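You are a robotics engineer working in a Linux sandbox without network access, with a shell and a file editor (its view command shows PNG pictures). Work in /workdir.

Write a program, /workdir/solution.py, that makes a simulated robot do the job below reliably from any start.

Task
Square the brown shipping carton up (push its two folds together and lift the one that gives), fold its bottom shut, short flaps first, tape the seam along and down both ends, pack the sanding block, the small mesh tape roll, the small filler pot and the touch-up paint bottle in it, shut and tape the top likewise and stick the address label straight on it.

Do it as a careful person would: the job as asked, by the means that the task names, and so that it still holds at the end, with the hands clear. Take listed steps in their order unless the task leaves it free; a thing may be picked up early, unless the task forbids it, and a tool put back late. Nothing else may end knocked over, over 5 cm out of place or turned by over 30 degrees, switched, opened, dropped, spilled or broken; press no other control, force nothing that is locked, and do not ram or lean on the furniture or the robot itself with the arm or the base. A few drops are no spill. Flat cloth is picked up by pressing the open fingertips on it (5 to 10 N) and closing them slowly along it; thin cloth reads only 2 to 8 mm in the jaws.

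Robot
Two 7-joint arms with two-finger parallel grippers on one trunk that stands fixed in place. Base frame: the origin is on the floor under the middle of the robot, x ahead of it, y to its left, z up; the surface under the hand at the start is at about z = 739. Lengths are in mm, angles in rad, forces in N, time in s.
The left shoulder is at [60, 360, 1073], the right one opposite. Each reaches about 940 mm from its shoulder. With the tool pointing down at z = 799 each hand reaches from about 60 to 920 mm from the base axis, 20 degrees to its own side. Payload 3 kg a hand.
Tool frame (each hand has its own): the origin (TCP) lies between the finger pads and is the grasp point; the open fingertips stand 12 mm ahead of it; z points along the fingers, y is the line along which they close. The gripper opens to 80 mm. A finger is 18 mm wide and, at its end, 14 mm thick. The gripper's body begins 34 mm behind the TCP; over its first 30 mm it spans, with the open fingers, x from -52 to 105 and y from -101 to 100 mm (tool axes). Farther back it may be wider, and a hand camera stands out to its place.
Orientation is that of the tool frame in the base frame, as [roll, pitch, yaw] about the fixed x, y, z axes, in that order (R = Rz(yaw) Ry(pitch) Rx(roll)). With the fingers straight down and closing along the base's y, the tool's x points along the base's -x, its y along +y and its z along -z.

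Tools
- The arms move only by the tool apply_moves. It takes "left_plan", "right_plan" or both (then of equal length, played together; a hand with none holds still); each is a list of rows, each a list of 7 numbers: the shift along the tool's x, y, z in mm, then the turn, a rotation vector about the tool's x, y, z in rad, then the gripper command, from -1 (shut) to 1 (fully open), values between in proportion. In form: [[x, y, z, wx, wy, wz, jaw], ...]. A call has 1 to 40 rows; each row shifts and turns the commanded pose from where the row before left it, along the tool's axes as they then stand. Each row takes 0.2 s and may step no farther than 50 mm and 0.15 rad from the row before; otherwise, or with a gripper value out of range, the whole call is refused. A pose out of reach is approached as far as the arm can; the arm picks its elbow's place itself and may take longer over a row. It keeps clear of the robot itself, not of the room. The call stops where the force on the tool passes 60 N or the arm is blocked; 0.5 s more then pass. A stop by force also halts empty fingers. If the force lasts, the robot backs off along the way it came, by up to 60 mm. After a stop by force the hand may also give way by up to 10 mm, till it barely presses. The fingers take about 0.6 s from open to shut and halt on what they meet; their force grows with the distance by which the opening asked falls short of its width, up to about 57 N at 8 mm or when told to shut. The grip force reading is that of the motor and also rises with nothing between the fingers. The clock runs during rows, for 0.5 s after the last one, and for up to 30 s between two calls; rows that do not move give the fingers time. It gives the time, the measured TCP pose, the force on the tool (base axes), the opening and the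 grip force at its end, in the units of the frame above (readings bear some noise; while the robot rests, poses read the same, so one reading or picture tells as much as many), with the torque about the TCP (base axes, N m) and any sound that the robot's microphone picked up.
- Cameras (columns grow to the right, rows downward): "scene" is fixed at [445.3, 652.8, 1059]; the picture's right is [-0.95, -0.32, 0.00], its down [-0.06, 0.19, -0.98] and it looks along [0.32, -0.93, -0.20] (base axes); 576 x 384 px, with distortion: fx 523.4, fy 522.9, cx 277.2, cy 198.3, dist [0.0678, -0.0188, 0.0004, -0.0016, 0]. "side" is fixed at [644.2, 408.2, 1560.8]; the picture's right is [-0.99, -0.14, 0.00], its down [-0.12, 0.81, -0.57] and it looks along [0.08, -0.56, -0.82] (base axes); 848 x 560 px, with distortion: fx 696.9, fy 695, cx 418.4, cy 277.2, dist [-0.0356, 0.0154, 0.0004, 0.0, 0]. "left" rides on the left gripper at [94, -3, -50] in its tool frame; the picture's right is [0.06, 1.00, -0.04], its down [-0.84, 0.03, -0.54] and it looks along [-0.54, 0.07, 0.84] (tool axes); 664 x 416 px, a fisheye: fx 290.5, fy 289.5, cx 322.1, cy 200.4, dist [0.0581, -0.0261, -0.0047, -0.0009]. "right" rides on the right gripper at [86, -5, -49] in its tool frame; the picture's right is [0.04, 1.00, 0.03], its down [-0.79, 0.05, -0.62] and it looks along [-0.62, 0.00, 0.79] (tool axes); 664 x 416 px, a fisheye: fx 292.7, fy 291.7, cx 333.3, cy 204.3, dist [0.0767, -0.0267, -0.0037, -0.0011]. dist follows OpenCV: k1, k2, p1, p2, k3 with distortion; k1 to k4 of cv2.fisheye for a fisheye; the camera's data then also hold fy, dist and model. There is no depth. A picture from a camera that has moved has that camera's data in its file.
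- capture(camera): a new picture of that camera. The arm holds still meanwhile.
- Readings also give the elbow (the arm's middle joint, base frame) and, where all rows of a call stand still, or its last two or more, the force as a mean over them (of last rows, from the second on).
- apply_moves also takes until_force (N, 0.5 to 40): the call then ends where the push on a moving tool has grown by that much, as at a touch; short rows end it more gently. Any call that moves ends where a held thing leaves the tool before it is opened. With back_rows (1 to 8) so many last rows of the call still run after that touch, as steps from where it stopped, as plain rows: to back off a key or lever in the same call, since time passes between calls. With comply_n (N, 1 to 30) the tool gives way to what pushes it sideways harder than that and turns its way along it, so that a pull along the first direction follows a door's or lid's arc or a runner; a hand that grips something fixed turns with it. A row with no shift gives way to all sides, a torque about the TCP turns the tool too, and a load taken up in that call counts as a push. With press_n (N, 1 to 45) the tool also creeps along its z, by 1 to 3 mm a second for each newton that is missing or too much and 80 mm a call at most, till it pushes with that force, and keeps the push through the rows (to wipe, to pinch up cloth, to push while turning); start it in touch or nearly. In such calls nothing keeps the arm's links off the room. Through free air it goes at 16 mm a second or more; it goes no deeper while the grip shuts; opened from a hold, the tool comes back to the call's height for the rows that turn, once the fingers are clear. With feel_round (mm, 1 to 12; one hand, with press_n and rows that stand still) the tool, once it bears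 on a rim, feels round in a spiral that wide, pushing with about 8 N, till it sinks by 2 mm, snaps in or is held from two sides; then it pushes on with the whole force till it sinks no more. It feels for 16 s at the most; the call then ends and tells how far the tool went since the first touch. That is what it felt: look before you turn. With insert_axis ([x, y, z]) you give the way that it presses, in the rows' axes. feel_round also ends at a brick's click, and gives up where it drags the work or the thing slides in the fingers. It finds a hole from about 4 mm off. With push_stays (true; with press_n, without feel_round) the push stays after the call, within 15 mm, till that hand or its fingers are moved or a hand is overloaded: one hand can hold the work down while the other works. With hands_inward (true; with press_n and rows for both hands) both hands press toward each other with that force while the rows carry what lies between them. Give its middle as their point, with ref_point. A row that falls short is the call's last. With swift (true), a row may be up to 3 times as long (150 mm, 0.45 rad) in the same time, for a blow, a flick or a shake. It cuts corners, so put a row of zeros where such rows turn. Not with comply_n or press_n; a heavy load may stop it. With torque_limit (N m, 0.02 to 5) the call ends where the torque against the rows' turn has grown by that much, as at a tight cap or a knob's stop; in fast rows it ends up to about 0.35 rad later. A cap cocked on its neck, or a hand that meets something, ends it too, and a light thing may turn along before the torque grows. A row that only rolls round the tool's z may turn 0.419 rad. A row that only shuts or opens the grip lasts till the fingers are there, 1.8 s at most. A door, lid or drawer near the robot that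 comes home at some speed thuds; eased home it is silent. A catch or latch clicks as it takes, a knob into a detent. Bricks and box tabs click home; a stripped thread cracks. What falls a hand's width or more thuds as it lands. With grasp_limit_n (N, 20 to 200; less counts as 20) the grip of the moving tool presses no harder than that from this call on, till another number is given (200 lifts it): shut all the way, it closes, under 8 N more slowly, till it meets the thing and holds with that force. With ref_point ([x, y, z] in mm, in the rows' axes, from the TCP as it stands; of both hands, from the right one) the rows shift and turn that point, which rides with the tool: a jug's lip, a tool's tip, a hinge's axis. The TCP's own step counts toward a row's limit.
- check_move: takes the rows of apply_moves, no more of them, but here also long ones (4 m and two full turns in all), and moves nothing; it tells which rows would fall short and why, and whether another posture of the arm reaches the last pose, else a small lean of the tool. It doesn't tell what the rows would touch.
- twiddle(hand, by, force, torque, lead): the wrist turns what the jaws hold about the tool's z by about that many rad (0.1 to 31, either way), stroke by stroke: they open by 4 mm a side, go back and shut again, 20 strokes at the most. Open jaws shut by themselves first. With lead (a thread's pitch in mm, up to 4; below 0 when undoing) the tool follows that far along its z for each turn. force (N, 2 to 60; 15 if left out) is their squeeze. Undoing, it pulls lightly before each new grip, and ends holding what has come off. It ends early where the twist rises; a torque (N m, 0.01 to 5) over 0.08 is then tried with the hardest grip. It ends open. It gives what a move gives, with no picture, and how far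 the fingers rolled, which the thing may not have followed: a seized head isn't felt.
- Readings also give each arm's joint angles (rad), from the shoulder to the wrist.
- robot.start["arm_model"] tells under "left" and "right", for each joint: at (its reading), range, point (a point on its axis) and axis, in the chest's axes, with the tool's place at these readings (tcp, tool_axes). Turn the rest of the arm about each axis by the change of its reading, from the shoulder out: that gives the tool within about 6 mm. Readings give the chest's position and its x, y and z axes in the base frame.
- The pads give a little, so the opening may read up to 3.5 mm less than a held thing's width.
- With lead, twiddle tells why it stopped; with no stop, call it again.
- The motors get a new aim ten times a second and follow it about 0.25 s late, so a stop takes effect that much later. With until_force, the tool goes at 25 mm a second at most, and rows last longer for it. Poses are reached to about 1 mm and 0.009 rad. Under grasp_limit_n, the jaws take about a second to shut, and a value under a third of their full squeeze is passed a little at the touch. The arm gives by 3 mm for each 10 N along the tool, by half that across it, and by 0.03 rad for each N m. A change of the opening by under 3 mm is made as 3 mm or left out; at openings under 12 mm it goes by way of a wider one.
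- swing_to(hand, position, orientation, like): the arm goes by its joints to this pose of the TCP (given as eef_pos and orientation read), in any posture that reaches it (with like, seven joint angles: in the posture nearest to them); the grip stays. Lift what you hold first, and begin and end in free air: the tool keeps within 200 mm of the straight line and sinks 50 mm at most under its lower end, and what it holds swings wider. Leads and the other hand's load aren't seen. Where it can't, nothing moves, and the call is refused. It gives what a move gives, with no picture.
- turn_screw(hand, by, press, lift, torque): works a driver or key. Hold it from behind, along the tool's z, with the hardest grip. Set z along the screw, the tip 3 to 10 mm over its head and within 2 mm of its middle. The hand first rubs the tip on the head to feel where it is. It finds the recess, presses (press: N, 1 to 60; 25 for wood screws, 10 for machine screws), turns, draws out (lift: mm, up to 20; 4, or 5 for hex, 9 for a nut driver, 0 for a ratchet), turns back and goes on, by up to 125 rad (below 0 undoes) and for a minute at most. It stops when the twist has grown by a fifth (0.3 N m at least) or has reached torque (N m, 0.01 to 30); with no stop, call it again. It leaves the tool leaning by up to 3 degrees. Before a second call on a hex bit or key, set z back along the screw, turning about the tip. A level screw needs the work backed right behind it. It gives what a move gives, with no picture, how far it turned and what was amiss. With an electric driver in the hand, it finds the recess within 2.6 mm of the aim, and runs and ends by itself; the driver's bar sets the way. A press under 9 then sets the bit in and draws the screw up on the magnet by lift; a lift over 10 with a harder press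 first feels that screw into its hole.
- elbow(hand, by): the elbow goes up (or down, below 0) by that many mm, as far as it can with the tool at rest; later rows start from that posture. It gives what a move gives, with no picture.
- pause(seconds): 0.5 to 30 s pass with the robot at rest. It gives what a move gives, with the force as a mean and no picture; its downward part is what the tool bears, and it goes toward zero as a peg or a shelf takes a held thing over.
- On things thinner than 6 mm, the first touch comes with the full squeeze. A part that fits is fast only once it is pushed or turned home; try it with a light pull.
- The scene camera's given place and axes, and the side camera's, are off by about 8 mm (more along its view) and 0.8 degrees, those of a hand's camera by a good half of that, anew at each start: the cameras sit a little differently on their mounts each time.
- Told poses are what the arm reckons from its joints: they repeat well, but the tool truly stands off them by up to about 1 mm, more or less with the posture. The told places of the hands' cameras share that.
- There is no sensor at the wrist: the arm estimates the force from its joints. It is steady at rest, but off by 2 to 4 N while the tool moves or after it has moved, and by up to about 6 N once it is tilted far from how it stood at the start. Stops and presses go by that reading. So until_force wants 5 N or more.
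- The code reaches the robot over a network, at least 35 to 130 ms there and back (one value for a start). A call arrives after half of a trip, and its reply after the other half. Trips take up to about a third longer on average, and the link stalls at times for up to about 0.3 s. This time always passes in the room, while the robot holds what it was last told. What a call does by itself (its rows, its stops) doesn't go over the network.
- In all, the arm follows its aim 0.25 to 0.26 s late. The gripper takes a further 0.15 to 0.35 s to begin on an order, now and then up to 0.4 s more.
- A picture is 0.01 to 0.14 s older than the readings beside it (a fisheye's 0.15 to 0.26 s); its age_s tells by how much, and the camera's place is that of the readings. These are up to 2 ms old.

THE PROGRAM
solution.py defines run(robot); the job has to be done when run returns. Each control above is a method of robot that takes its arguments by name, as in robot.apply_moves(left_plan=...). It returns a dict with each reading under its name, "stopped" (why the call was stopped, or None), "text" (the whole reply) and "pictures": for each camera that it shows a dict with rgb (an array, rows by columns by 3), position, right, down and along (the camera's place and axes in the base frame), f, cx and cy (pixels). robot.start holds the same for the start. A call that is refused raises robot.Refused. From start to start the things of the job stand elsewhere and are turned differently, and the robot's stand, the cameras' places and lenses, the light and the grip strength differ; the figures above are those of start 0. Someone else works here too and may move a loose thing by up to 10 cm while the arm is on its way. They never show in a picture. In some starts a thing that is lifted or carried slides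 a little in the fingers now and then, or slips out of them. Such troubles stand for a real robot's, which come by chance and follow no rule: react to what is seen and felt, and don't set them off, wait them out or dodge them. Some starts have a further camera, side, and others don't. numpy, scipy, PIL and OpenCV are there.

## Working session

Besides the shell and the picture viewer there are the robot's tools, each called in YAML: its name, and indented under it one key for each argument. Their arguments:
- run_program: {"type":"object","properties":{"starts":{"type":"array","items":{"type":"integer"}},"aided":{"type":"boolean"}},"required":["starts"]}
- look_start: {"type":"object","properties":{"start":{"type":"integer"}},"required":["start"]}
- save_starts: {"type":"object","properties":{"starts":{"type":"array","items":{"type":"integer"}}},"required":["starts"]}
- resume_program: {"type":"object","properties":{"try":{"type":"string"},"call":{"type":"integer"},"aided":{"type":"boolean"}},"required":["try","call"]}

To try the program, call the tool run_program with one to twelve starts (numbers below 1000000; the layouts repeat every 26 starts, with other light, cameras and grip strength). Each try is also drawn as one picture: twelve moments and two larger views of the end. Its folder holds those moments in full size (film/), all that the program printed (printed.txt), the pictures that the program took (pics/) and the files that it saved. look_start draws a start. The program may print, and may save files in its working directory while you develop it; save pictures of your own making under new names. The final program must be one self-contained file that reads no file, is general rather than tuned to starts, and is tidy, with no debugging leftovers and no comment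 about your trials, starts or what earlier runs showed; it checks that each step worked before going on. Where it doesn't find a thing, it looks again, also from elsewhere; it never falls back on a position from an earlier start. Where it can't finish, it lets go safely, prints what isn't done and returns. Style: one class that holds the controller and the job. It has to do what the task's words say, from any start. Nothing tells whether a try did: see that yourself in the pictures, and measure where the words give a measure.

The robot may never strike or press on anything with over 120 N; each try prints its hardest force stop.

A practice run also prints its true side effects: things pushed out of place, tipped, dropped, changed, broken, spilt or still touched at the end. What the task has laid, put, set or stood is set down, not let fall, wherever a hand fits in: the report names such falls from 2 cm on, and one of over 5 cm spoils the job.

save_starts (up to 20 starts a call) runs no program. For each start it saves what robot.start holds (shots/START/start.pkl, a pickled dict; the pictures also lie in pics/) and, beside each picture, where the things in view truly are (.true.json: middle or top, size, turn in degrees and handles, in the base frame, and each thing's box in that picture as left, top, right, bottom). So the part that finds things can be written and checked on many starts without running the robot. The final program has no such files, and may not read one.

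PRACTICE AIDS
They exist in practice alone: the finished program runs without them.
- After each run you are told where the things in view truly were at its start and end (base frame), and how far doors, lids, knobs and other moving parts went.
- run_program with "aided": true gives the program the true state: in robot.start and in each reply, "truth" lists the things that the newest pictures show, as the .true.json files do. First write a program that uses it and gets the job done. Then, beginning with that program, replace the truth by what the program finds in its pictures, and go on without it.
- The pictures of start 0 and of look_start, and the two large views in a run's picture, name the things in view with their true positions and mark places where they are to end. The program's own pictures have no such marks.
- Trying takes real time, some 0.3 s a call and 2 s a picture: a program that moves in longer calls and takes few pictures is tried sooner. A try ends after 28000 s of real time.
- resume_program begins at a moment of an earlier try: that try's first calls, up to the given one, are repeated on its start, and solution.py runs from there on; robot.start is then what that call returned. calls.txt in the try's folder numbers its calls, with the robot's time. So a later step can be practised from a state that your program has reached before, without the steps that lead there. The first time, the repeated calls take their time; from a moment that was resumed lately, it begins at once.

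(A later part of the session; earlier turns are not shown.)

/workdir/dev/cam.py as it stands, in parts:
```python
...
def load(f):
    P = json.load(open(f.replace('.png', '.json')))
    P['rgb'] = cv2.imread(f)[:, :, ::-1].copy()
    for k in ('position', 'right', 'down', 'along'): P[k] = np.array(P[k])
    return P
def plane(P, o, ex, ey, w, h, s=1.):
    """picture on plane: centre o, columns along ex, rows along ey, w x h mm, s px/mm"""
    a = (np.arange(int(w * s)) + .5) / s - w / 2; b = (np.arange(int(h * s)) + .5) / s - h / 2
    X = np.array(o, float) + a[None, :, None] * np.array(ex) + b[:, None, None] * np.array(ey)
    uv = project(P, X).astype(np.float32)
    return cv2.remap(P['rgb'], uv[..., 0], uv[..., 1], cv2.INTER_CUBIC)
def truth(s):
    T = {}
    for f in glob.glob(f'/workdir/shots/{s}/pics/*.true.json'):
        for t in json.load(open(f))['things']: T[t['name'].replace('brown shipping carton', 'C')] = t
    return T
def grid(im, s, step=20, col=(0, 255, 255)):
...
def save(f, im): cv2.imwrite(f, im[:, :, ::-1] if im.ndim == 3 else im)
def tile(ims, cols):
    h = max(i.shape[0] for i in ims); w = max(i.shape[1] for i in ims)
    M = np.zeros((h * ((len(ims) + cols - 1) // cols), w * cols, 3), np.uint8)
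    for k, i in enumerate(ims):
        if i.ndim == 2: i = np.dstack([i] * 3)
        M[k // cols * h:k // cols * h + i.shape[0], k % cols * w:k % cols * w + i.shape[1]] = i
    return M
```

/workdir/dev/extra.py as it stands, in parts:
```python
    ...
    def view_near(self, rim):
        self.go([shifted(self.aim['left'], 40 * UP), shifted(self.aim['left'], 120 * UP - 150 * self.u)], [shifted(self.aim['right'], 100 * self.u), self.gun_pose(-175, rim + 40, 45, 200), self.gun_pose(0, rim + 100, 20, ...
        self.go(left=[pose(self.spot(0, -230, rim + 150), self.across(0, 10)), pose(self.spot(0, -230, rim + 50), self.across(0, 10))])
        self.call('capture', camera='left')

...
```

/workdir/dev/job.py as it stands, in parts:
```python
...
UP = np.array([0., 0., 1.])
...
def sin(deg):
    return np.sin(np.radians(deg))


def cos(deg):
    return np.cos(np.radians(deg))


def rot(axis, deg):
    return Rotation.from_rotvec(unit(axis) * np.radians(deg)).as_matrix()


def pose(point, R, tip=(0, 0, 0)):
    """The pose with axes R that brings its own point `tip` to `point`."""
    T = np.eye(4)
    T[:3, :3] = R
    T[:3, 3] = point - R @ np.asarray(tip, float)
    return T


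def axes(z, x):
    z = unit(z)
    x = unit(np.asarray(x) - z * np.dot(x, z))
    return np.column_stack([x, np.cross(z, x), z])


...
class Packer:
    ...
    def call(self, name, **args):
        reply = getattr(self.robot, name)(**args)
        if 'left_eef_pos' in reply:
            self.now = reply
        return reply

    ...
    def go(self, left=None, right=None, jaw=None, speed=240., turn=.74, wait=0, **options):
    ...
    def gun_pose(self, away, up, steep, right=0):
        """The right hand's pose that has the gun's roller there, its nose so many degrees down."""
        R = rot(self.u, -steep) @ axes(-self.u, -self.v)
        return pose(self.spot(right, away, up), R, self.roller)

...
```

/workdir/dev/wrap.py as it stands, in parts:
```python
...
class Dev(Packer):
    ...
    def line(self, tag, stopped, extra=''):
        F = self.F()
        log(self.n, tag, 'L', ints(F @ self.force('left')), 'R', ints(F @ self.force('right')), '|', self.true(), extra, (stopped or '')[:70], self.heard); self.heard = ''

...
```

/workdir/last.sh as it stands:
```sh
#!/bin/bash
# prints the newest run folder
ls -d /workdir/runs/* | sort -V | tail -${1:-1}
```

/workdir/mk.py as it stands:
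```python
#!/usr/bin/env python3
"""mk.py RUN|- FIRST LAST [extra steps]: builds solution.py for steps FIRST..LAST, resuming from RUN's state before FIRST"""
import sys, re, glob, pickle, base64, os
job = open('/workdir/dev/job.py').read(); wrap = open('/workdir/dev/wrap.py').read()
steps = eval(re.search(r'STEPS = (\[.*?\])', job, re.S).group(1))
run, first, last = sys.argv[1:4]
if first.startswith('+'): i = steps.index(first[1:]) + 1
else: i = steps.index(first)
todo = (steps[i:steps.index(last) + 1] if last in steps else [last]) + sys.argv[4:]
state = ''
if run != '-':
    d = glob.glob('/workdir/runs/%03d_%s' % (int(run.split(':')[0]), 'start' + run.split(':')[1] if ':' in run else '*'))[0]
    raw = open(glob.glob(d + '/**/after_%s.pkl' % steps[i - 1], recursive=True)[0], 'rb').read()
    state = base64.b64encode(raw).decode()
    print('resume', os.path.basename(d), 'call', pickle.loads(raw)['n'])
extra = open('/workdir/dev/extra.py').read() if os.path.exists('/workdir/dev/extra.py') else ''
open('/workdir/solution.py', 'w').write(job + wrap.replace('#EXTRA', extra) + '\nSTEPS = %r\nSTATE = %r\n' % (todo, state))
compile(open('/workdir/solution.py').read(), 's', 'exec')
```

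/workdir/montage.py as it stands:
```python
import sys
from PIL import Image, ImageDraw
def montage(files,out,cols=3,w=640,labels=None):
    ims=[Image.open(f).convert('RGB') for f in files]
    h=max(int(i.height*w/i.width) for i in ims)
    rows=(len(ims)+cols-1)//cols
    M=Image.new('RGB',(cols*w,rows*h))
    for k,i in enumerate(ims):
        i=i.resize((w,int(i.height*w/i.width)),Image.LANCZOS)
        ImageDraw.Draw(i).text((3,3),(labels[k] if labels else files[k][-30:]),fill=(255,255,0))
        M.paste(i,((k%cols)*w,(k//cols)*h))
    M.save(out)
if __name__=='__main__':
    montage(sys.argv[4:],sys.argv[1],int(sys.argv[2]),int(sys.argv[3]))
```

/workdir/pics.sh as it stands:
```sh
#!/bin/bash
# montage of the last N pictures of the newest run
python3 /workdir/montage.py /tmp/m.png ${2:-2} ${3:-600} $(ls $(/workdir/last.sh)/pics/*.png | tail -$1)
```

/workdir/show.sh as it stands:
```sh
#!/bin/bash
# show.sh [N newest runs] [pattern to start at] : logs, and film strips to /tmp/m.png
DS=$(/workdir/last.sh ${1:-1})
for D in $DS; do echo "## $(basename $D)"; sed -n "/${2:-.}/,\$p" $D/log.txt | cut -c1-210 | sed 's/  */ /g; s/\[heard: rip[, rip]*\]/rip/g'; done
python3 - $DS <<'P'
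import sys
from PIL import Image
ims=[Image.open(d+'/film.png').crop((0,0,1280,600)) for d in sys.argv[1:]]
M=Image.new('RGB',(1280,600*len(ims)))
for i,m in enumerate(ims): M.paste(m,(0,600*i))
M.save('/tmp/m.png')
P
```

View /tmp/m.png

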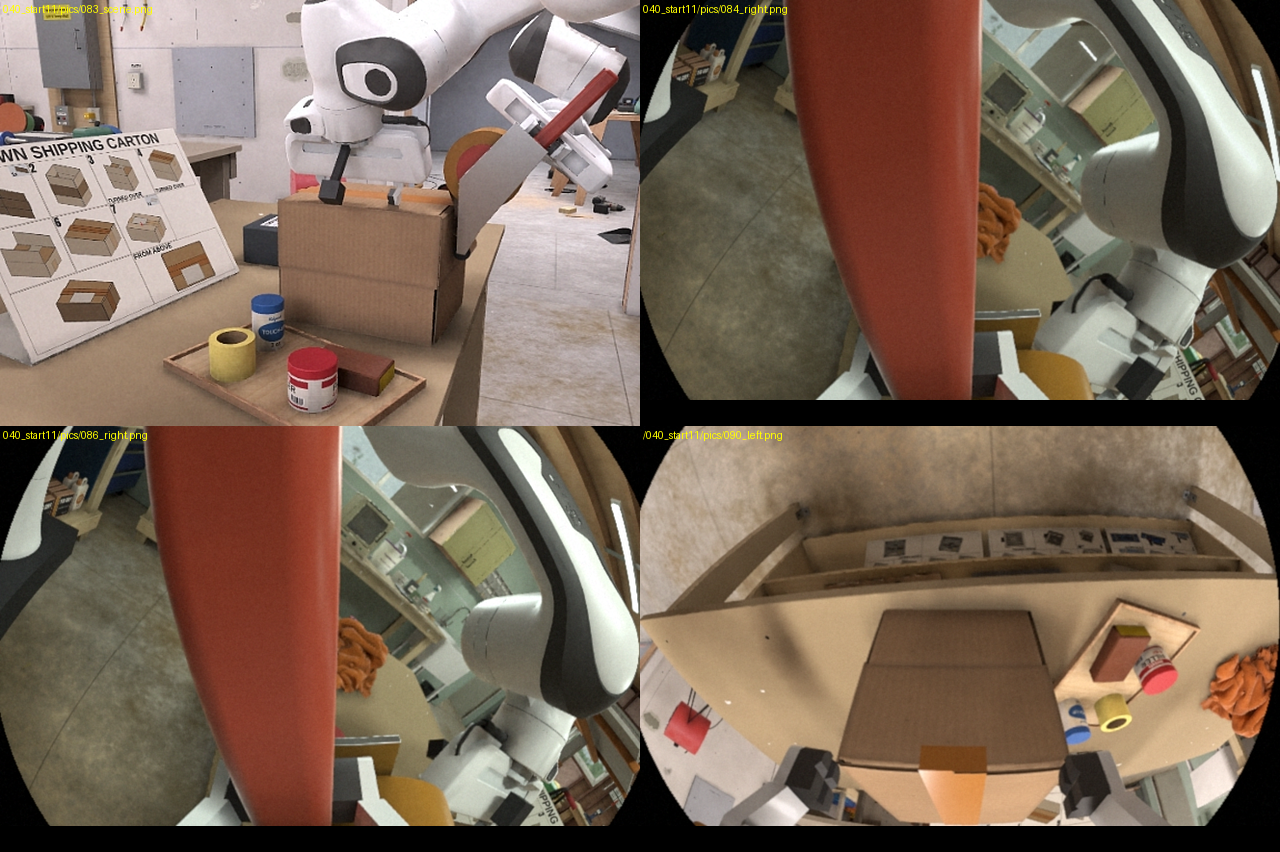

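```bash
cd /workdir && cat dev/cam.py; ls shots/11 shots/11/pics; cat runs/040_start11/pics/090_left.json | head -c 600
```

```text
import numpy as np, cv2, json, glob, pickle
def project(P, X):
    X = np.asarray(X, float) - P['position']
    x, y, z = X @ np.array(P['right']), X @ np.array(P['down']), X @ np.array(P['along'])
    k = P['dist']
    if P['model'] == 'fisheye':
        r = np.hypot(x, y) + 1e-9
        t = np.arctan2(r, z)
        d = t * (1 + k[0] * t**2 + k[1] * t**4 + k[2] * t**6 + k[3] * t**8)
        d = np.where(t < 1.12, d, 50)
        a, b = d * x / r, d * y / r
    else:
        z = np.maximum(z, 1e-3)
        x, y = x / z, y / z
        r2 = x * x + y * y
        g = np.where(r2 < 1.2, 1 + k[0] * r2 + k[1] * r2**2 + k[4] * r2**3, 50)
        a = x * g + 2 * k[2] * x * y + k[3] * (r2 + 2 * x * x)
        b = y * g + k[2] * (r2 + 2 * y * y) + 2 * k[3] * x * y
    return np.stack([P['f'] * a + P['cx'], P['fy'] * b + P['cy']], -1)
def load(f):
    P = json.load(open(f.replace('.png', '.json')))
    P['rgb'] = cv2.imread(f)[:, :, ::-1].copy()
    for k in ('position', 'right', 'down', 'along'): P[k] = np.array(P[k])
    return P
def plane(P, o, ex, ey, w, h, s=1.):
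    """picture on plane: centre o, columns along ex, rows along ey, w x h mm, s px/mm"""
    a = (np.arange(int(w * s)) + .5) / s - w / 2; b = (np.arange(int(h * s)) + .5) / s - h / 2
    X = np.array(o, float) + a[None, :, None] * np.array(ex) + b[:, None, None] * np.array(ey)
    uv = project(P, X).astype(np.float32)
    return cv2.remap(P['rgb'], uv[..., 0], uv[..., 1], cv2.INTER_CUBIC)
def truth(s):
    T = {}
    for f in glob.glob(f'/workdir/shots/{s}/pics/*.true.json'):
        for t in json.load(open(f))['things']: T[t['name'].replace('brown shipping carton', 'C')] = t
    return T
def grid(im, s, step=20, col=(0, 255, 255)):
    im = im.copy(); h, w = im.shape[:2]
    o = im.copy()
    for k in range(-50, 50):
        x = int(w / 2 + k * step * s); y = int(h / 2 + k * step * s)
        if 0 <= x < w: cv2.line(o, (x, 0), (x, h), col, 1)
        if 0 <= y < h: cv2.line(o, (0, y), (w, y), col, 1)
    im = cv2.addWeighted(im, .75, o, .25, 0)
    for k in range(-50, 50):
        x = int(w / 2 + k * step * s); y = int(h / 2 + k * step * s)
        if 0 <= x < w: cv2.putText(im, str(k * step), (x + 1, 10), 0, .35, (255, 255, 255))
        if 0 <= y < h: cv2.putText(im, str(k * step), (0, y - 1), 0, .35, (255, 255, 255))
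    return im
def save(f, im): cv2.imwrite(f, im[:, :, ::-1] if im.ndim == 3 else im)
def tile(ims, cols):
    h = max(i.shape[0] for i in ims); w = max(i.shape[1] for i in ims)
    M = np.zeros((h * ((len(ims) + cols - 1) // cols), w * cols, 3), np.uint8)
    for k, i in enumerate(ims):
        if i.ndim == 2: i = np.dstack([i] * 3)
        M[k // cols * h:k // cols * h + i.shape[0], k % cols * w:k % cols * w + i.shape[1]] = i
    return M
shots/11:
pics
start.pkl

shots/11/pics:
000_left.json
000_left.png
000_left.true.json
000_right.json
000_right.png
000_right.true.json
000_scene.json
000_scene.png
000_scene.true.json
000_side.json
000_side.png
000_side.true.json
{"position": [372.3, -55.0, 1011.7], "right": [0.3175, 0.9475, -0.039], "down": [0.729, -0.2176, 0.6489], "along": [0.6063, -0.2344, -0.7599], "f": 292.0, "cx": 321.6, "cy": 200.3, "fy": 290.9, "dist": [0.0644, -0.0173, -0.0049, -0.0005], "model": "fisheye", "age_s": 0.233}
```

```bash
cd /workdir && cat > /tmp/a.py <<'E'
import sys; sys.path.insert(0,'dev')
from cam import *
P=load('runs/040_start11/pics/090_left.png')
v=np.array([np.cos(np.radians(-16)),np.sin(np.radians(-16)),0]); u=np.cross(v,[0,0,1])
a=grid(plane(P,np.array([569,-117,883])-2*v,u,[0,0,-1],200,140,2.5),2.5)
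S=load('runs/039_start11/pics/114_side.png')['rgb']
M=cv2.getRotationMatrix2D((130,270),-52,3); M[:,2]+=(550-130,330-270)
b=cv2.warpAffine(S,M,(1100,620),flags=cv2.INTER_CUBIC)
b[270:,:500][:350]=a if 0 else b[270:,:500][:350]
save('/tmp/m.png',np.vstack([np.pad(a,((0,0),(0,600),(0,0))),b]))
E
python3 /tmp/a.py
```

```text
(no output)
```

View /tmp/m.png

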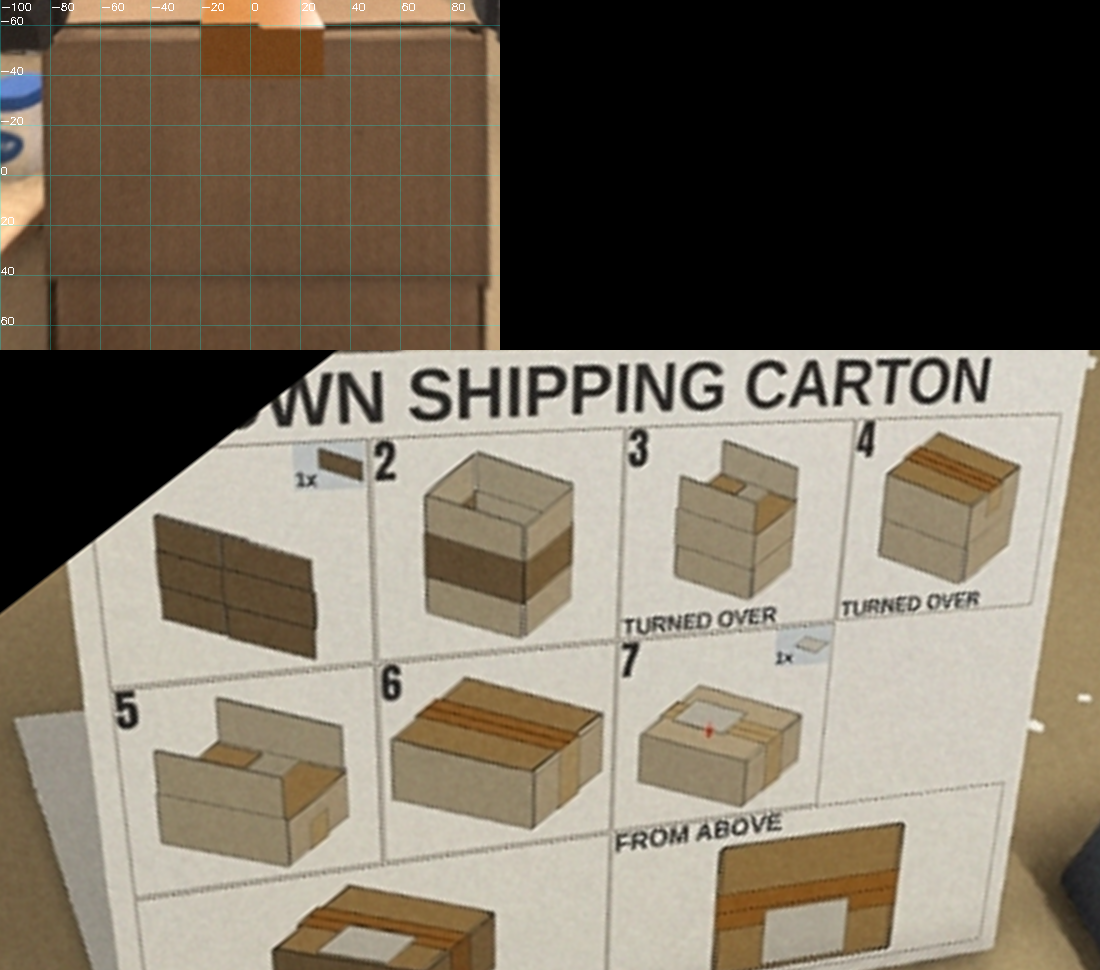

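```bash
cd /workdir && ls runs/02[5-9]*/pics/*.png | grep -v 000_ | tr '\n' ' ' | sed 's#runs/##g; s#_start[0-9]*/pics##g'; cat > /tmp/a.py <<'E'
import sys; sys.path.insert(0,'dev')
from cam import *
S=load('runs/040_start11/pics/083_scene.png')['rgb']
a=cv2.resize(S[90:260,380:530],None,fx=3.5,fy=3.5,interpolation=cv2.INTER_CUBIC)
ims=[a]
for s in (0,8,9,10):
    T=truth(s); g=T.get('red tape gun')
    if not g: continue
    P=load(f'shots/{s}/pics/000_right.png'); y=np.radians(g['yaw']); n=np.array([np.cos(y),np.sin(y),0])
    ims.append(grid(plane(P,np.array(g['centre'])+80*n+[0,0,20],n,np.cross(n,[0,0,1]),200,200,2.6),2.6))
save('/tmp/m.png',tile(ims[:2],2))
E
python3 /tmp/a.py
```

```text
026/090_scene.png 026/091_left.png 027/092_left.png 028/101_left.png 028/102_scene.png 029/110_scene.png 
```

View /tmp/m.png

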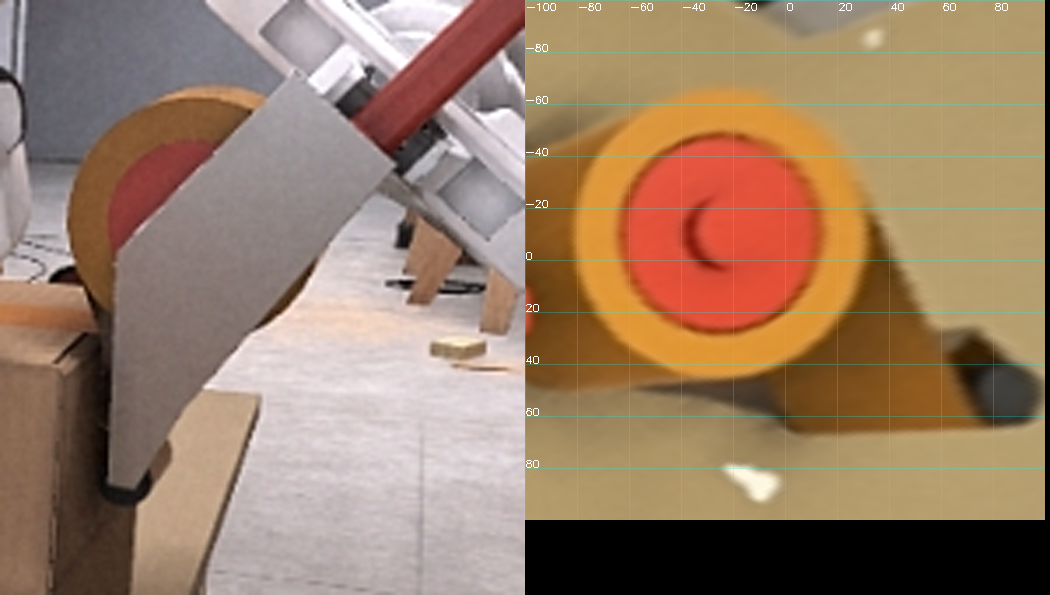

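```bash
cd /workdir && cat >> dev/extra.py <<'E'

    def x3(self):
        middle, nose = self.gun
        side = np.cross(UP, nose)
        self.go(right=pose(middle + 125 * nose - 30 * side + 130 * UP, rot(side, 30) @ axes(-UP, -nose), (86, -5, -49)))
        self.call('capture', camera='right')
        self.go(right=pose(middle + 150 * nose + 70 * side + 110 * UP, axes(-UP, side), (86, -5, -49)))
        self.call('capture', camera='right')
E
./mk.py 33:11 turn_over x3
```

```text
resume 033_start11 call 71
```

resume_program:
  try: "033_start11"
  call: 71
  aided: true

```text
start 11: the program ran to its end; ended at 166 s after 1 calls; force stops 0; side effects: none; picture: runs/041_start11/film.png
truly, at the start (base frame, mm): brown shipping carton middle [745.0, -183.0, 748.0], turned -131.0 degrees; sanding block middle [701.0, 80.0, 764.0], turned 71.0 degrees; brown shipping carton inside top [711.0, -154.0, 835.0], turned -131.0 degrees; small mesh tape roll middle [849.0, 84.0, 775.0], turned 29.0 degrees; small filler pot middle [739.0, 137.0, 778.0], turned -75.0 degrees; touch-up paint bottle middle [822.0, 8.0, 785.0], turned 43.0 degrees; address label middle [867.0, -390.0, 821.0], turned -104.0 degrees; brown shipping carton back bottom flap middle [563.0, -250.0, 758.0], turned to 0.0 degrees (shut 90.0, open 0.0); brown shipping carton right bottom flap middle [542.0, -279.0, 751.0], turned to -0.0 degrees (shut 90.0, open 0.0); brown shipping carton back wall middle [633.0, -311.0, 758.0], turned to 178.0 degrees (shut 90.0, open 0.0); touch-up goods board middle [777.0, 78.0, 752.0], turned -122.0 degrees; brown shipping carton front bottom flap middle [674.0, -121.0, 748.0], turned to 0.0 degrees (shut 90.0, open 0.0); brown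 shipping carton back top flap middle [704.0, -373.0, 758.0], turned to 0.0 degrees (shut 90.0, open 0.0); brown shipping carton left bottom flap middle [700.0, -97.0, 755.0], turned to 0.0 degrees (shut 90.0, open 0.0); brown shipping carton left wall middle [768.0, -157.0, 755.0], turned to 2.0 degrees (shut 90.0, open 0.0)
truly, at the end (base frame, mm): brown shipping carton middle [719.0, -55.0, 883.0], turned 177.0 degrees; sanding block middle [702.0, 81.0, 764.0], turned 72.0 degrees; brown shipping carton inside top [714.0, -141.0, 927.0], turned 177.0 degrees; small mesh tape roll middle [851.0, 88.0, 775.0], turned 30.0 degrees; small filler pot middle [739.0, 139.0, 778.0], turned -74.0 degrees; touch-up paint bottle middle [825.0, 11.0, 785.0], turned 44.0 degrees; address label middle [867.0, -390.0, 821.0], turned -104.0 degrees; red tape gun middle [635.0, -576.0, 775.0], turned -32.0 degrees; brown shipping carton front bottom flap middle [716.0, -98.0, 933.0], turned to 90.1 degrees (shut 90.0, open 0.0); brown shipping carton left bottom flap middle [789.0, -144.0, 930.0], turned to 89.8 degrees (shut 90.0, open 0.0); brown shipping carton right bottom flap middle [632.0, -138.0, 930.0], turned to 89.8 degrees (shut 90.0, open 0.0); brown shipping carton back bottom flap middle [705.0, -184.0, 933.0], turned to 90.1 degrees (shut 90.0, open 0.0); brown shipping carton left wall middle [832.0, -148.0, 883.0], turned to 87.8 degrees (shut 90.0, open 0.0); brown shipping carton front top flap middle [719.0, -55.0, 789.0], turned to 0.9 degrees (shut 90.0, open 0.0); brown shipping carton right wall middle [589.0, -134.0, 883.0], turned to 87.8 degrees (shut 90.0, open 0.0); touch-up goods board middle [778.0, 80.0, 752.0], turned -121.0 degrees
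truly, parts that move: brown shipping carton back bottom flap turns from 90 (shut) to 0 (open) degrees: 0 at the start, 0 to 90.1 on the way, 90.1 at the end; brown shipping carton right bottom flap turns from 90 (shut) to 0 (open) degrees: -0 at the start, -0 to 89.8 on the way, 89.8 at the end; brown shipping carton back wall turns from 90 (shut) to 0 (open) degrees: 178 at the start, 178 to 178 on the way, 178 at the end; brown shipping carton front bottom flap turns from 90 (shut) to 0 (open) degrees: 0 at the start, 0 to 90.1 on the way, 90.1 at the end; brown shipping carton back top flap turns from 90 (shut) to 0 (open) degrees: 0 at the start, 0 to 0 on the way, 0 at the end; brown shipping carton left bottom flap turns from 90 (shut) to 0 (open) degrees: 0 at the start, 0 to 89.8 on the way, 89.8 at the end; brown shipping carton left wall turns from 90 (shut) to 0 (open) degrees: 2 at the start, 2 to 87.8 on the way, 87.8 at the end; brown shipping carton front top flap turns from 90 (shut) to 0 (open) degrees: 0.9 at the start, 0.9 to 0.9 on the way, 0.9 at the end
```

```bash
cd /workdir && ./show.sh 1 | cut -c1-160; ./pics.sh 2 2 664
```

```text
## 041_start11
== x3 t=163
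72 x3:542 L 1,1,1 R -1,1,-3 | c=-14,22,136 y13 th88 b:90/90/90/90 t://1/ MISS right -19,-56,56 0.14 q [-0.4 1.2 0. 0.5 0. 1.7 0.1]
 right hand out of reach, approached as far as the arm can: row 6 (row 6: the arm is stretched; short by 39.0 mm and 0.07 rad) right joints allow a turn about t
TROUBLE strictls: cannot access '/workdir/runs/041_start11/pics/*.png': No such file or directory
Traceback (most recent call last):
  File "/workdir/montage.py", line 14, in <module>
    montage(sys.argv[4:],sys.argv[1],int(sys.argv[2]),int(sys.argv[3]))
    ~~~~~~~^^^^^^^^^^^^^^^^^^^^^^^^^^^^^^^^^^^^^^^^^^^^^^^^^^^^^^^^^^^^
  File "/workdir/montage.py", line 5, in montage
    h=max(int(i.height*w/i.width) for i in ims)
ValueError: max() iterable argument is empty
```

View /tmp/m.png

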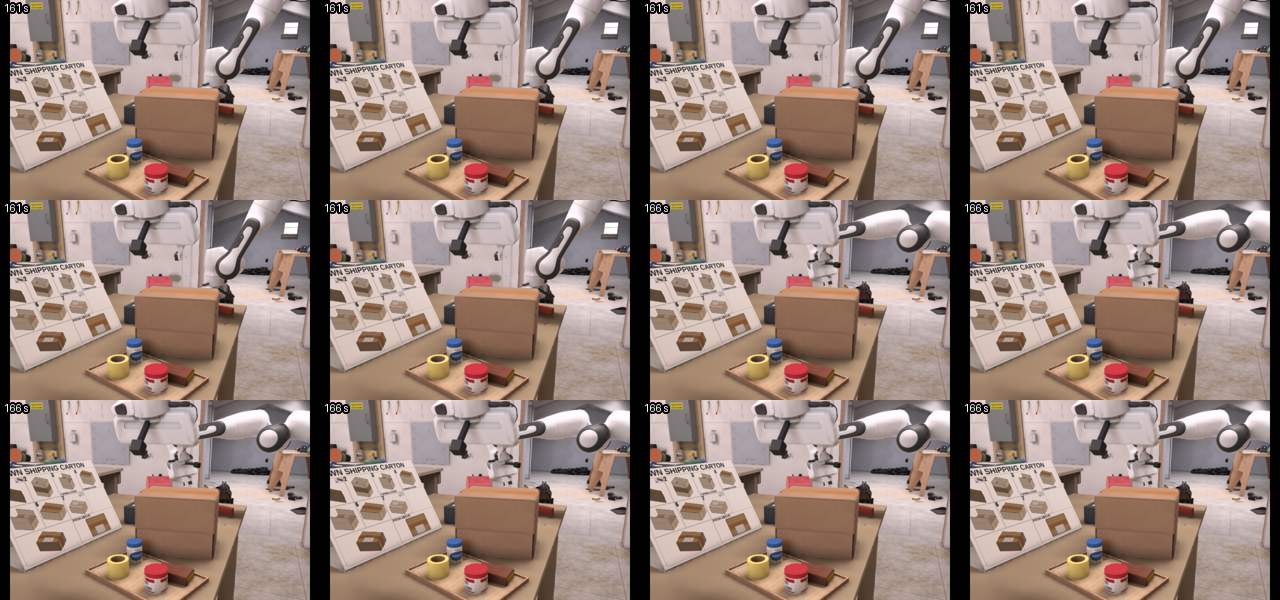

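```bash
cd /workdir && sed -i 's/130 \* UP, rot(side, 30) @ axes(-UP, -nose), (86, -5, -49)))/115 * UP, axes(-UP, side), (86, -5, -49)))/; s/middle + 125 \* nose - 30 \* side/middle + 135 * nose - 25 * side/' dev/extra.py && ./mk.py 33:11 turn_over x3
```

```text
resume 033_start11 call 71
```

resume_program:
  try: "033_start11"
  call: 71
  aided: true

```text
start 11: the program ran to its end; ended at 168 s after 4 calls; force stops 0; side effects: none; picture: runs/042_start11/film.png
truly, at the start (base frame, mm): brown shipping carton middle [745.0, -183.0, 748.0], turned -131.0 degrees; sanding block middle [701.0, 80.0, 764.0], turned 71.0 degrees; brown shipping carton inside top [711.0, -154.0, 835.0], turned -131.0 degrees; small mesh tape roll middle [849.0, 84.0, 775.0], turned 29.0 degrees; small filler pot middle [739.0, 137.0, 778.0], turned -75.0 degrees; touch-up paint bottle middle [822.0, 8.0, 785.0], turned 43.0 degrees; address label middle [867.0, -390.0, 821.0], turned -104.0 degrees; brown shipping carton back bottom flap middle [563.0, -250.0, 758.0], turned to 0.0 degrees (shut 90.0, open 0.0); brown shipping carton right bottom flap middle [542.0, -279.0, 751.0], turned to -0.0 degrees (shut 90.0, open 0.0); brown shipping carton back wall middle [633.0, -311.0, 758.0], turned to 178.0 degrees (shut 90.0, open 0.0); touch-up goods board middle [777.0, 78.0, 752.0], turned -122.0 degrees; brown shipping carton front bottom flap middle [674.0, -121.0, 748.0], turned to 0.0 degrees (shut 90.0, open 0.0); brown shipping carton back top flap middle [704.0, -373.0, 758.0], turned to 0.0 degrees (shut 90.0, open 0.0); brown shipping carton left bottom flap middle [700.0, -97.0, 755.0], turned to 0.0 degrees (shut 90.0, open 0.0); brown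 shipping carton left wall middle [768.0, -157.0, 755.0], turned to 2.0 degrees (shut 90.0, open 0.0)
truly, at the end (base frame, mm): brown shipping carton middle [719.0, -55.0, 883.0], turned 177.0 degrees; sanding block middle [702.0, 81.0, 764.0], turned 72.0 degrees; brown shipping carton inside top [714.0, -141.0, 927.0], turned 177.0 degrees; small mesh tape roll middle [851.0, 88.0, 775.0], turned 30.0 degrees; small filler pot middle [739.0, 139.0, 778.0], turned -74.0 degrees; touch-up paint bottle middle [825.0, 11.0, 785.0], turned 44.0 degrees; address label middle [867.0, -390.0, 821.0], turned -104.0 degrees; red tape gun middle [635.0, -576.0, 775.0], turned -32.0 degrees; brown shipping carton front bottom flap middle [716.0, -98.0, 933.0], turned to 90.1 degrees (shut 90.0, open 0.0); brown shipping carton left bottom flap middle [789.0, -144.0, 930.0], turned to 89.8 degrees (shut 90.0, open 0.0); brown shipping carton right bottom flap middle [632.0, -138.0, 930.0], turned to 89.8 degrees (shut 90.0, open 0.0); brown shipping carton back bottom flap middle [705.0, -184.0, 933.0], turned to 90.1 degrees (shut 90.0, open 0.0); brown shipping carton left wall middle [832.0, -148.0, 883.0], turned to 87.8 degrees (shut 90.0, open 0.0); brown shipping carton front top flap middle [719.0, -55.0, 789.0], turned to 0.9 degrees (shut 90.0, open 0.0); brown shipping carton right wall middle [589.0, -134.0, 883.0], turned to 87.8 degrees (shut 90.0, open 0.0); label feeder middle [892.0, -396.0, 784.0], turned -104.0 degrees
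truly, parts that move: brown shipping carton back bottom flap turns from 90 (shut) to 0 (open) degrees: 0 at the start, 0 to 90.1 on the way, 90.1 at the end; brown shipping carton right bottom flap turns from 90 (shut) to 0 (open) degrees: -0 at the start, -0 to 89.8 on the way, 89.8 at the end; brown shipping carton back wall turns from 90 (shut) to 0 (open) degrees: 178 at the start, 178 to 178 on the way, 178 at the end; brown shipping carton front bottom flap turns from 90 (shut) to 0 (open) degrees: 0 at the start, 0 to 90.1 on the way, 90.1 at the end; brown shipping carton back top flap turns from 90 (shut) to 0 (open) degrees: 0 at the start, 0 to 0 on the way, 0 at the end; brown shipping carton left bottom flap turns from 90 (shut) to 0 (open) degrees: 0 at the start, 0 to 89.8 on the way, 89.8 at the end; brown shipping carton left wall turns from 90 (shut) to 0 (open) degrees: 2 at the start, 2 to 87.8 on the way, 87.8 at the end; brown shipping carton front top flap turns from 90 (shut) to 0 (open) degrees: 0.9 at the start, 0.9 to 0.9 on the way, 0.9 at the end
```

```bash
cd /workdir && ./show.sh 1 | cut -c1-160; ./pics.sh 2 2 664
```

```text
## 042_start11
== x3 t=163
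72 x3:542 L 1,1,1 R 1,-1,-3 | c=-14,22,136 y13 th88 b:90/90/90/90 t://1/ 
74 x3:544 L 2,2,1 R 1,-2,-2 | c=-14,22,136 y13 th88 b:90/90/90/90 t://1/ 
```

View /tmp/m.png

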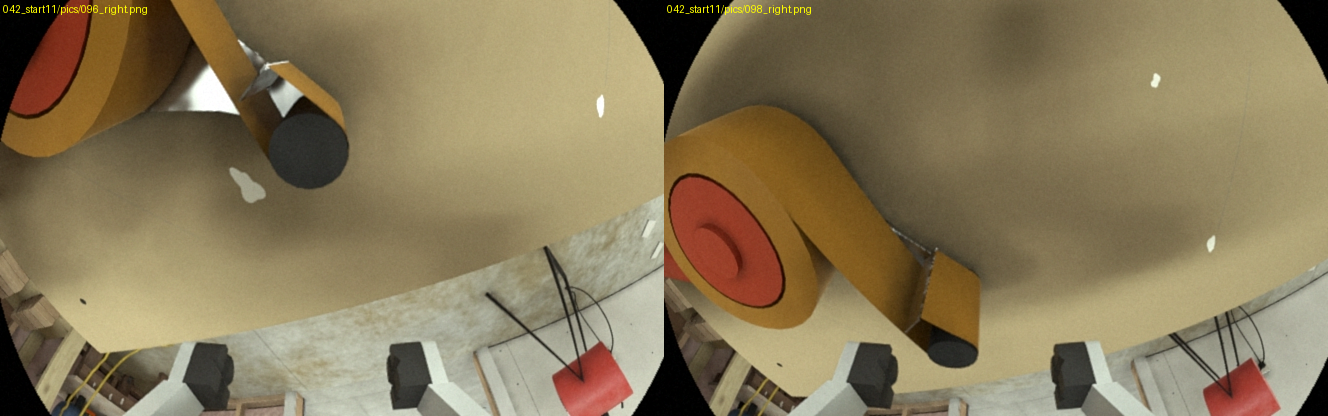

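```bash
cd /workdir && cat >> dev/extra.py <<'E'

    def x4(self):
        rim = 186
        go = lambda *a, **k: Packer.go(self, *a, **k)
        for right, depth, start in ((0, 67, None), (30, 62, -60), (60, 62, -72)):
            if start:
                go(right=[self.gun_pose(-175, rim + 50, 50, right), self.gun_pose(start, rim + 50, 50, right)])
                go(right=[self.gun_pose(start, rim + 8, 50, right), self.gun_pose(-100, rim + 10, 42, right)], speed=60)
            way = [self.gun_pose(-122 - 8 * sin(t), rim + 2 + 8 * cos(t), 33, right) for t in (0, 30, 60, 90)]
            go(right=way + [self.gun_pose(-131, rim - depth, 33, right)], speed=50)
            for steep in range(44, 56, 1):
                go(right=[self.gun_pose(-131, rim - depth, t, right) for t in range(steep - 5 * (steep == 44), steep + 1, 5)], speed=80)
                if 'snap' in self.now['text']:
                    break
            self.line('cut %d' % steep, None)
            go(right=self.gun_pose(-175, rim - depth, steep, right), speed=80)
        self.view_near(rim)
E
python3 - <<'E'
s=open('/workdir/mk.py').read()
s=s.replace("raw = open(glob.glob(d + '/**/after_%s.pkl' % steps[i - 1]","raw = open(glob.glob(d + '/**/after_%s.pkl' % os.environ.get('AFTER', steps[i - 1])")
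open('/workdir/mk.py','w').write(s)
E
AFTER=x1 ./mk.py 40 tape_bottom x4
```

```text
resume 040_start11 call 57
```

resume_program:
  try: "040_start11"
  call: 57
  aided: true

```text
start 11: the program ran to its end; ended at 201 s after 49 calls; force stops 0; side effects: owner gun is still touched; picture: runs/043_start11/film.png
truly, at the start (base frame, mm): brown shipping carton middle [745.0, -183.0, 748.0], turned -131.0 degrees; sanding block middle [701.0, 80.0, 764.0], turned 71.0 degrees; brown shipping carton inside top [711.0, -154.0, 835.0], turned -131.0 degrees; small mesh tape roll middle [849.0, 84.0, 775.0], turned 29.0 degrees; small filler pot middle [739.0, 137.0, 778.0], turned -75.0 degrees; touch-up paint bottle middle [822.0, 8.0, 785.0], turned 43.0 degrees; address label middle [867.0, -390.0, 821.0], turned -104.0 degrees; brown shipping carton back bottom flap middle [563.0, -250.0, 758.0], turned to 0.0 degrees (shut 90.0, open 0.0); brown shipping carton right bottom flap middle [542.0, -279.0, 751.0], turned to -0.0 degrees (shut 90.0, open 0.0); brown shipping carton back wall middle [633.0, -311.0, 758.0], turned to 178.0 degrees (shut 90.0, open 0.0); touch-up goods board middle [777.0, 78.0, 752.0], turned -122.0 degrees; brown shipping carton front bottom flap middle [674.0, -121.0, 748.0], turned to 0.0 degrees (shut 90.0, open 0.0); brown shipping carton back top flap middle [704.0, -373.0, 758.0], turned to 0.0 degrees (shut 90.0, open 0.0); brown shipping carton left bottom flap middle [700.0, -97.0, 755.0], turned to 0.0 degrees (shut 90.0, open 0.0); brown shipping carton left wall middle [768.0, -157.0, 755.0], turned to 2.0 degrees (shut 90.0, open 0.0)
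truly, at the end (base frame, mm): brown shipping carton middle [711.0, -61.0, 883.0], turned 169.0 degrees; sanding block middle [701.0, 80.0, 764.0], turned 71.0 degrees; brown shipping carton inside top [694.0, -146.0, 927.0], turned 169.0 degrees; small mesh tape roll middle [849.0, 84.0, 775.0], turned 29.0 degrees; small filler pot middle [739.0, 137.0, 778.0], turned -75.0 degrees; touch-up paint bottle middle [822.0, 8.0, 785.0], turned 43.0 degrees; address label middle [867.0, -390.0, 821.0], turned -104.0 degrees; red tape gun middle [492.0, -404.0, 1130.0], turned -16.0 degrees; brown shipping carton right wall middle [571.0, -123.0, 883.0], turned to 87.7 degrees (shut 90.0, open 0.0); brown shipping carton right bottom flap middle [613.0, -132.0, 930.0], turned to 89.7 degrees (shut 90.0, open 0.0); brown shipping carton right top flap middle [572.0, -123.0, 793.0], turned to 1.1 degrees (shut 90.0, open 0.0); brown shipping carton back bottom flap middle [680.0, -188.0, 933.0], turned to 90.0 degrees (shut 90.0, open 0.0); brown shipping carton front bottom flap middle [702.0, -104.0, 933.0], turned to 90.0 degrees (shut 90.0, open 0.0); brown shipping carton back wall middle [671.0, -230.0, 883.0], turned to 92.3 degrees (shut 90.0, open 0.0); brown shipping carton front top flap middle [711.0, -61.0, 789.0], turned to -0.5 degrees (shut 90.0, open 0.0); brown shipping carton left bottom flap middle [769.0, -159.0, 930.0], turned to 89.7 degrees (shut 90.0, open 0.0)
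truly, parts that move: brown shipping carton back bottom flap turns from 90 (shut) to 0 (open) degrees: 0 at the start, 0 to 90.1 on the way, 90 at the end; brown shipping carton right bottom flap turns from 90 (shut) to 0 (open) degrees: -0 at the start, -0 to 89.8 on the way, 89.7 at the end; brown shipping carton back wall turns from 90 (shut) to 0 (open) degrees: 178 at the start, 92.2 to 178 on the way, 92.3 at the end; brown shipping carton front bottom flap turns from 90 (shut) to 0 (open) degrees: 0 at the start, 0 to 90.1 on the way, 90 at the end; brown shipping carton back top flap turns from 90 (shut) to 0 (open) degrees: 0 at the start, 0 to 1.8 on the way, 1.8 at the end; brown shipping carton left bottom flap turns from 90 (shut) to 0 (open) degrees: 0 at the start, 0 to 89.8 on the way, 89.7 at the end; brown shipping carton left wall turns from 90 (shut) to 0 (open) degrees: 2 at the start, 2 to 87.7 on the way, 87.7 at the end; brown shipping carton right wall turns from 90 (shut) to 0 (open) degrees: 87.7 at the start, 87.7 to 87.8 on the way, 87.7 at the end
```

```bash
cd /workdir && ./show.sh 1 | sed 's/ th88.*gun/ gun/' | cut -c1-160; cat > /tmp/leg.py <<'E'
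import sys; sys.path.insert(0,'dev')
from cam import *
v=np.array([np.cos(np.radians(-16)),np.sin(np.radians(-16)),0]); u=np.cross(v,[0,0,1])
ims=[]
for f in sorted(glob.glob(sys.argv[1]+'/pics/*left.png')):
    P=load(f); ims+=[grid(plane(P,np.array([569,-117,883])-2*v,u,[0,0,-1],200,140,2.5),2.5),P['rgb'][66:,82:582]]
save('/tmp/m.png',tile(ims,2))
E
python3 /tmp/leg.py $(./last.sh)
```

```text
## 043_start11
== x4 t=139
70 cut 55 L -1,12,11 R 1,-13,6 | c=-4,7,136 y3 gun -42,18,0 roller -3,-139,119 rip rip rip
86 cut 55 L 0,7,11 R 1,-5,-2 | c=-5,7,136 y5 gun -42,18,0 roller 29,-134,124 [heard: snap]
102 cut 55 L 0,3,12 R -1,-4,-1 | c=-4,6,136 y5 gun -42,18,0 roller 59,-134,124 
104 view_near:522 L 1,1,0 R 0,0,-3 | c=-4,5,136 y5 gun -42,17,0 roller 299,0,286 
105 view_near:523 L 0,0,0 R 1,-1,-4 | c=-4,4,136 y5 gun -42,17,0 roller 299,0,286 
```

View /tmp/m.png

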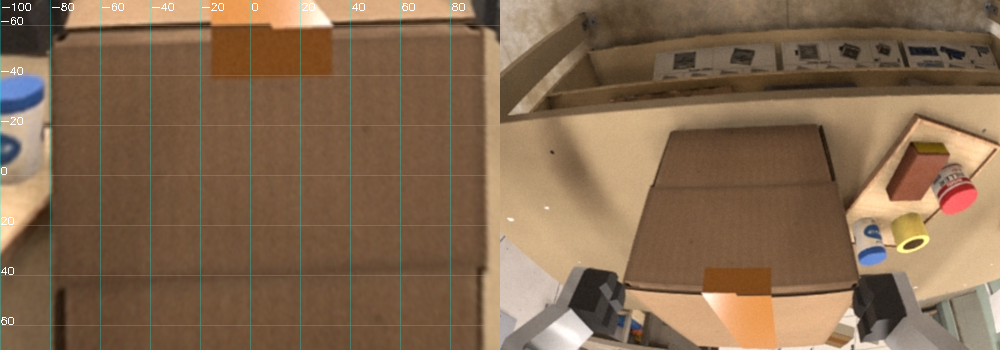

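```bash
cd /workdir && cat > /tmp/a.py <<'E'
import sys; sys.path.insert(0,'dev')
from cam import *
v=np.array([np.cos(np.radians(-10)),np.sin(np.radians(-10)),0]); u=np.cross(v,[0,0,1])
P=load('runs/039_start11/pics/113_right.png'); a=grid(plane(P,np.array([526,-113,799])-2*v,u,[0,0,-1],200,140,2.5),2.5)
P=load('runs/039_start11/pics/117_right.png'); b=grid(plane(P,np.array([764,-164,799])+2*v,u,[0,0,-1],200,140,2.5),2.5)
save('/tmp/m.png',tile([a,b],2))
E
python3 /tmp/a.py
```

```text
(no output)
```

View /tmp/m.png

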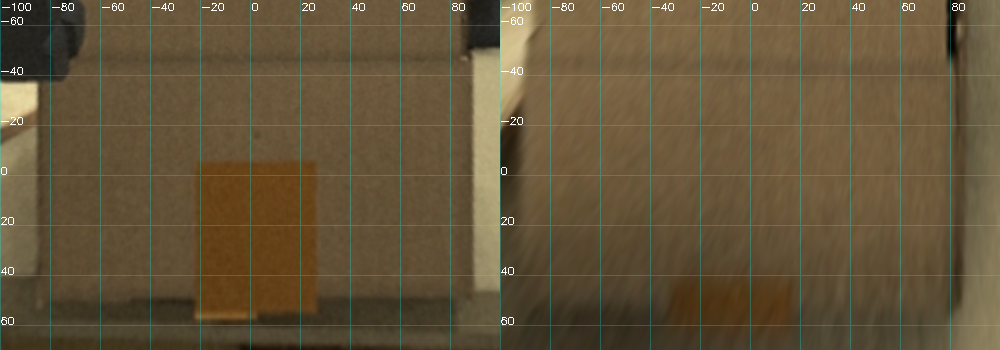

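```bash
cd /workdir && cat >> dev/extra.py <<'E'

    def x5(self):
        rim = 186
        way = [self.gun_pose(-122 - 4 * sin(t), rim + 2 + 8 * cos(t), 33) for t in (0, 30, 60, 90)]
        self.go(right=way, speed=50)
        for d in (12, 24, 36, 48, 60):
            self.go(right=self.gun_pose(-125, rim - d, 33), speed=50)
        for steep in range(46, 59, 3):
            self.go(right=[self.gun_pose(-127, rim - 60, t) for t in range(steep - 10 * (steep == 46), steep + 1, 5)], speed=80)
            if 'snap' in self.now['text']:
                break
        self.go(right=self.gun_pose(-175, rim - 60, steep), speed=80)
        self.view_near(rim)
E
AFTER=x1 ./mk.py 40 tape_bottom x5
```

```text
resume 040_start11 call 57
```

resume_program:
  try: "040_start11"
  call: 57
  aided: true

```text
start 11: the program ran to its end; ended at 143 s after 2 calls; force stops 0; side effects: owner carton front bottom is still touched; owner gun is still touched; picture: runs/044_start11/film.png
truly, at the start (base frame, mm): brown shipping carton middle [745.0, -183.0, 748.0], turned -131.0 degrees; sanding block middle [701.0, 80.0, 764.0], turned 71.0 degrees; brown shipping carton inside top [711.0, -154.0, 835.0], turned -131.0 degrees; small mesh tape roll middle [849.0, 84.0, 775.0], turned 29.0 degrees; small filler pot middle [739.0, 137.0, 778.0], turned -75.0 degrees; touch-up paint bottle middle [822.0, 8.0, 785.0], turned 43.0 degrees; address label middle [867.0, -390.0, 821.0], turned -104.0 degrees; brown shipping carton back bottom flap middle [563.0, -250.0, 758.0], turned to 0.0 degrees (shut 90.0, open 0.0); brown shipping carton right bottom flap middle [542.0, -279.0, 751.0], turned to -0.0 degrees (shut 90.0, open 0.0); brown shipping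 carton back wall middle [633.0, -311.0, 758.0], turned to 178.0 degrees (shut 90.0, open 0.0); touch-up goods board middle [777.0, 78.0, 752.0], turned -122.0 degrees; brown shipping carton front bottom flap middle [674.0, -121.0, 748.0], turned to 0.0 degrees (shut 90.0, open 0.0); brown shipping carton back top flap middle [704.0, -373.0, 758.0], turned to 0.0 degrees (shut 90.0, open 0.0); brown shipping carton left bottom flap middle [700.0, -97.0, 755.0], turned to 0.0 degrees (shut 90.0, open 0.0); brown shipping carton left wall middle [768.0, -157.0, 755.0], turned to 2.0 degrees (shut 90.0, open 0.0)
truly, at the end (base frame, mm): brown shipping carton middle [711.0, -66.0, 883.0], turned 164.0 degrees; sanding block middle [701.0, 80.0, 764.0], turned 71.0 degrees; brown shipping carton inside top [688.0, -149.0, 927.0], turned 164.0 degrees; small mesh tape roll middle [849.0, 84.0, 775.0], turned 29.0 degrees; small filler pot middle [739.0, 137.0, 778.0], turned -75.0 degrees; touch-up paint bottle middle [822.0, 8.0, 785.0], turned 43.0 degrees; address label middle [867.0, -390.0, 821.0], turned -104.0 degrees; brown shipping carton front bottom flap middle [700.0, -107.0, 933.0], turned to 90.1 degrees (shut 90.0, open 0.0); red tape gun middle [478.0, -88.0, 1052.0], turned -16.0 degrees; brown shipping carton left bottom flap middle [761.0, -169.0, 930.0], turned to 89.8 degrees (shut 90.0, open 0.0); brown shipping carton back bottom flap middle [669.0, -189.0, 933.0], turned to 90.1 degrees (shut 90.0, open 0.0); brown shipping carton right bottom flap middle [608.0, -128.0, 930.0], turned to 89.8 degrees (shut 90.0, open 0.0); brown shipping carton left wall middle [802.0, -182.0, 883.0], turned to 87.7 degrees (shut 90.0, open 0.0); brown shipping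 carton right wall middle [567.0, -115.0, 883.0], turned to 87.7 degrees (shut 90.0, open 0.0); brown shipping carton front top flap middle [711.0, -66.0, 789.0], turned to 0.3 degrees (shut 90.0, open 0.0); brown shipping carton left top flap middle [801.0, -182.0, 793.0], turned to 0.1 degrees (shut 90.0, open 0.0)
truly, parts that move: brown shipping carton back bottom flap turns from 90 (shut) to 0 (open) degrees: 0 at the start, 0 to 90.1 on the way, 90.1 at the end; brown shipping carton right bottom flap turns from 90 (shut) to 0 (open) degrees: -0 at the start, -0 to 89.8 on the way, 89.8 at the end; brown shipping carton back wall turns from 90 (shut) to 0 (open) degrees: 178 at the start, 178 to 178 on the way, 178 at the end; brown shipping carton front bottom flap turns from 90 (shut) to 0 (open) degrees: 0 at the start, 0 to 90.1 on the way, 90.1 at the end; brown shipping carton back top flap turns from 90 (shut) to 0 (open) degrees: 0 at the start, 0 to 0 on the way, 0 at the end; brown shipping carton left bottom flap turns from 90 (shut) to 0 (open) degrees: 0 at the start, 0 to 89.8 on the way, 89.8 at the end; brown shipping carton left wall turns from 90 (shut) to 0 (open) degrees: 2 at the start, 2 to 87.7 on the way, 87.7 at the end; brown shipping carton right wall turns from 90 (shut) to 0 (open) degrees: 87.7 at the start, 87.7 to 87.7 on the way, 87.7 at the end
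```

```bash
cd /workdir && cat $(./last.sh)/log.txt | sed 's/ th88.*gun/ gun/; s/  */ /g' | cut -c1-160; python3 /tmp/leg.py $(./last.sh)
```

```text
== x5 t=139
58 x5:567 L 0,-1,13 R 0,0,12 | c=0,-1,136 y0 gun -41,18,0 roller -1,-120,199 [heard: rip, rip, rip] [heard: rip, rip, rip] [heard: rip]
59 x5:569 L 0,-1,13 R 0,1,17 | c=0,-1,136 y0 gun -41,20,0 roller -2,-116,190 MISS right -1,-1,5 0.08 q [-0.1 -0.3 0.5 2.8 2.1 1.3 -0.5]
 right joints allow a turn about the tool's z of: [2.443, -3.142] 
TROUBLE strictTraceback (most recent call last):
  File "/tmp/leg.py", line 7, in <module>
    save('/tmp/m.png',tile(ims,2))
                      ~~~~^^^^^^^
  File "/workdir/dev/cam.py", line 51, in tile
    h = max(i.shape[0] for i in ims); w = max(i.shape[1] for i in ims)
ValueError: max() iterable argument is empty
```

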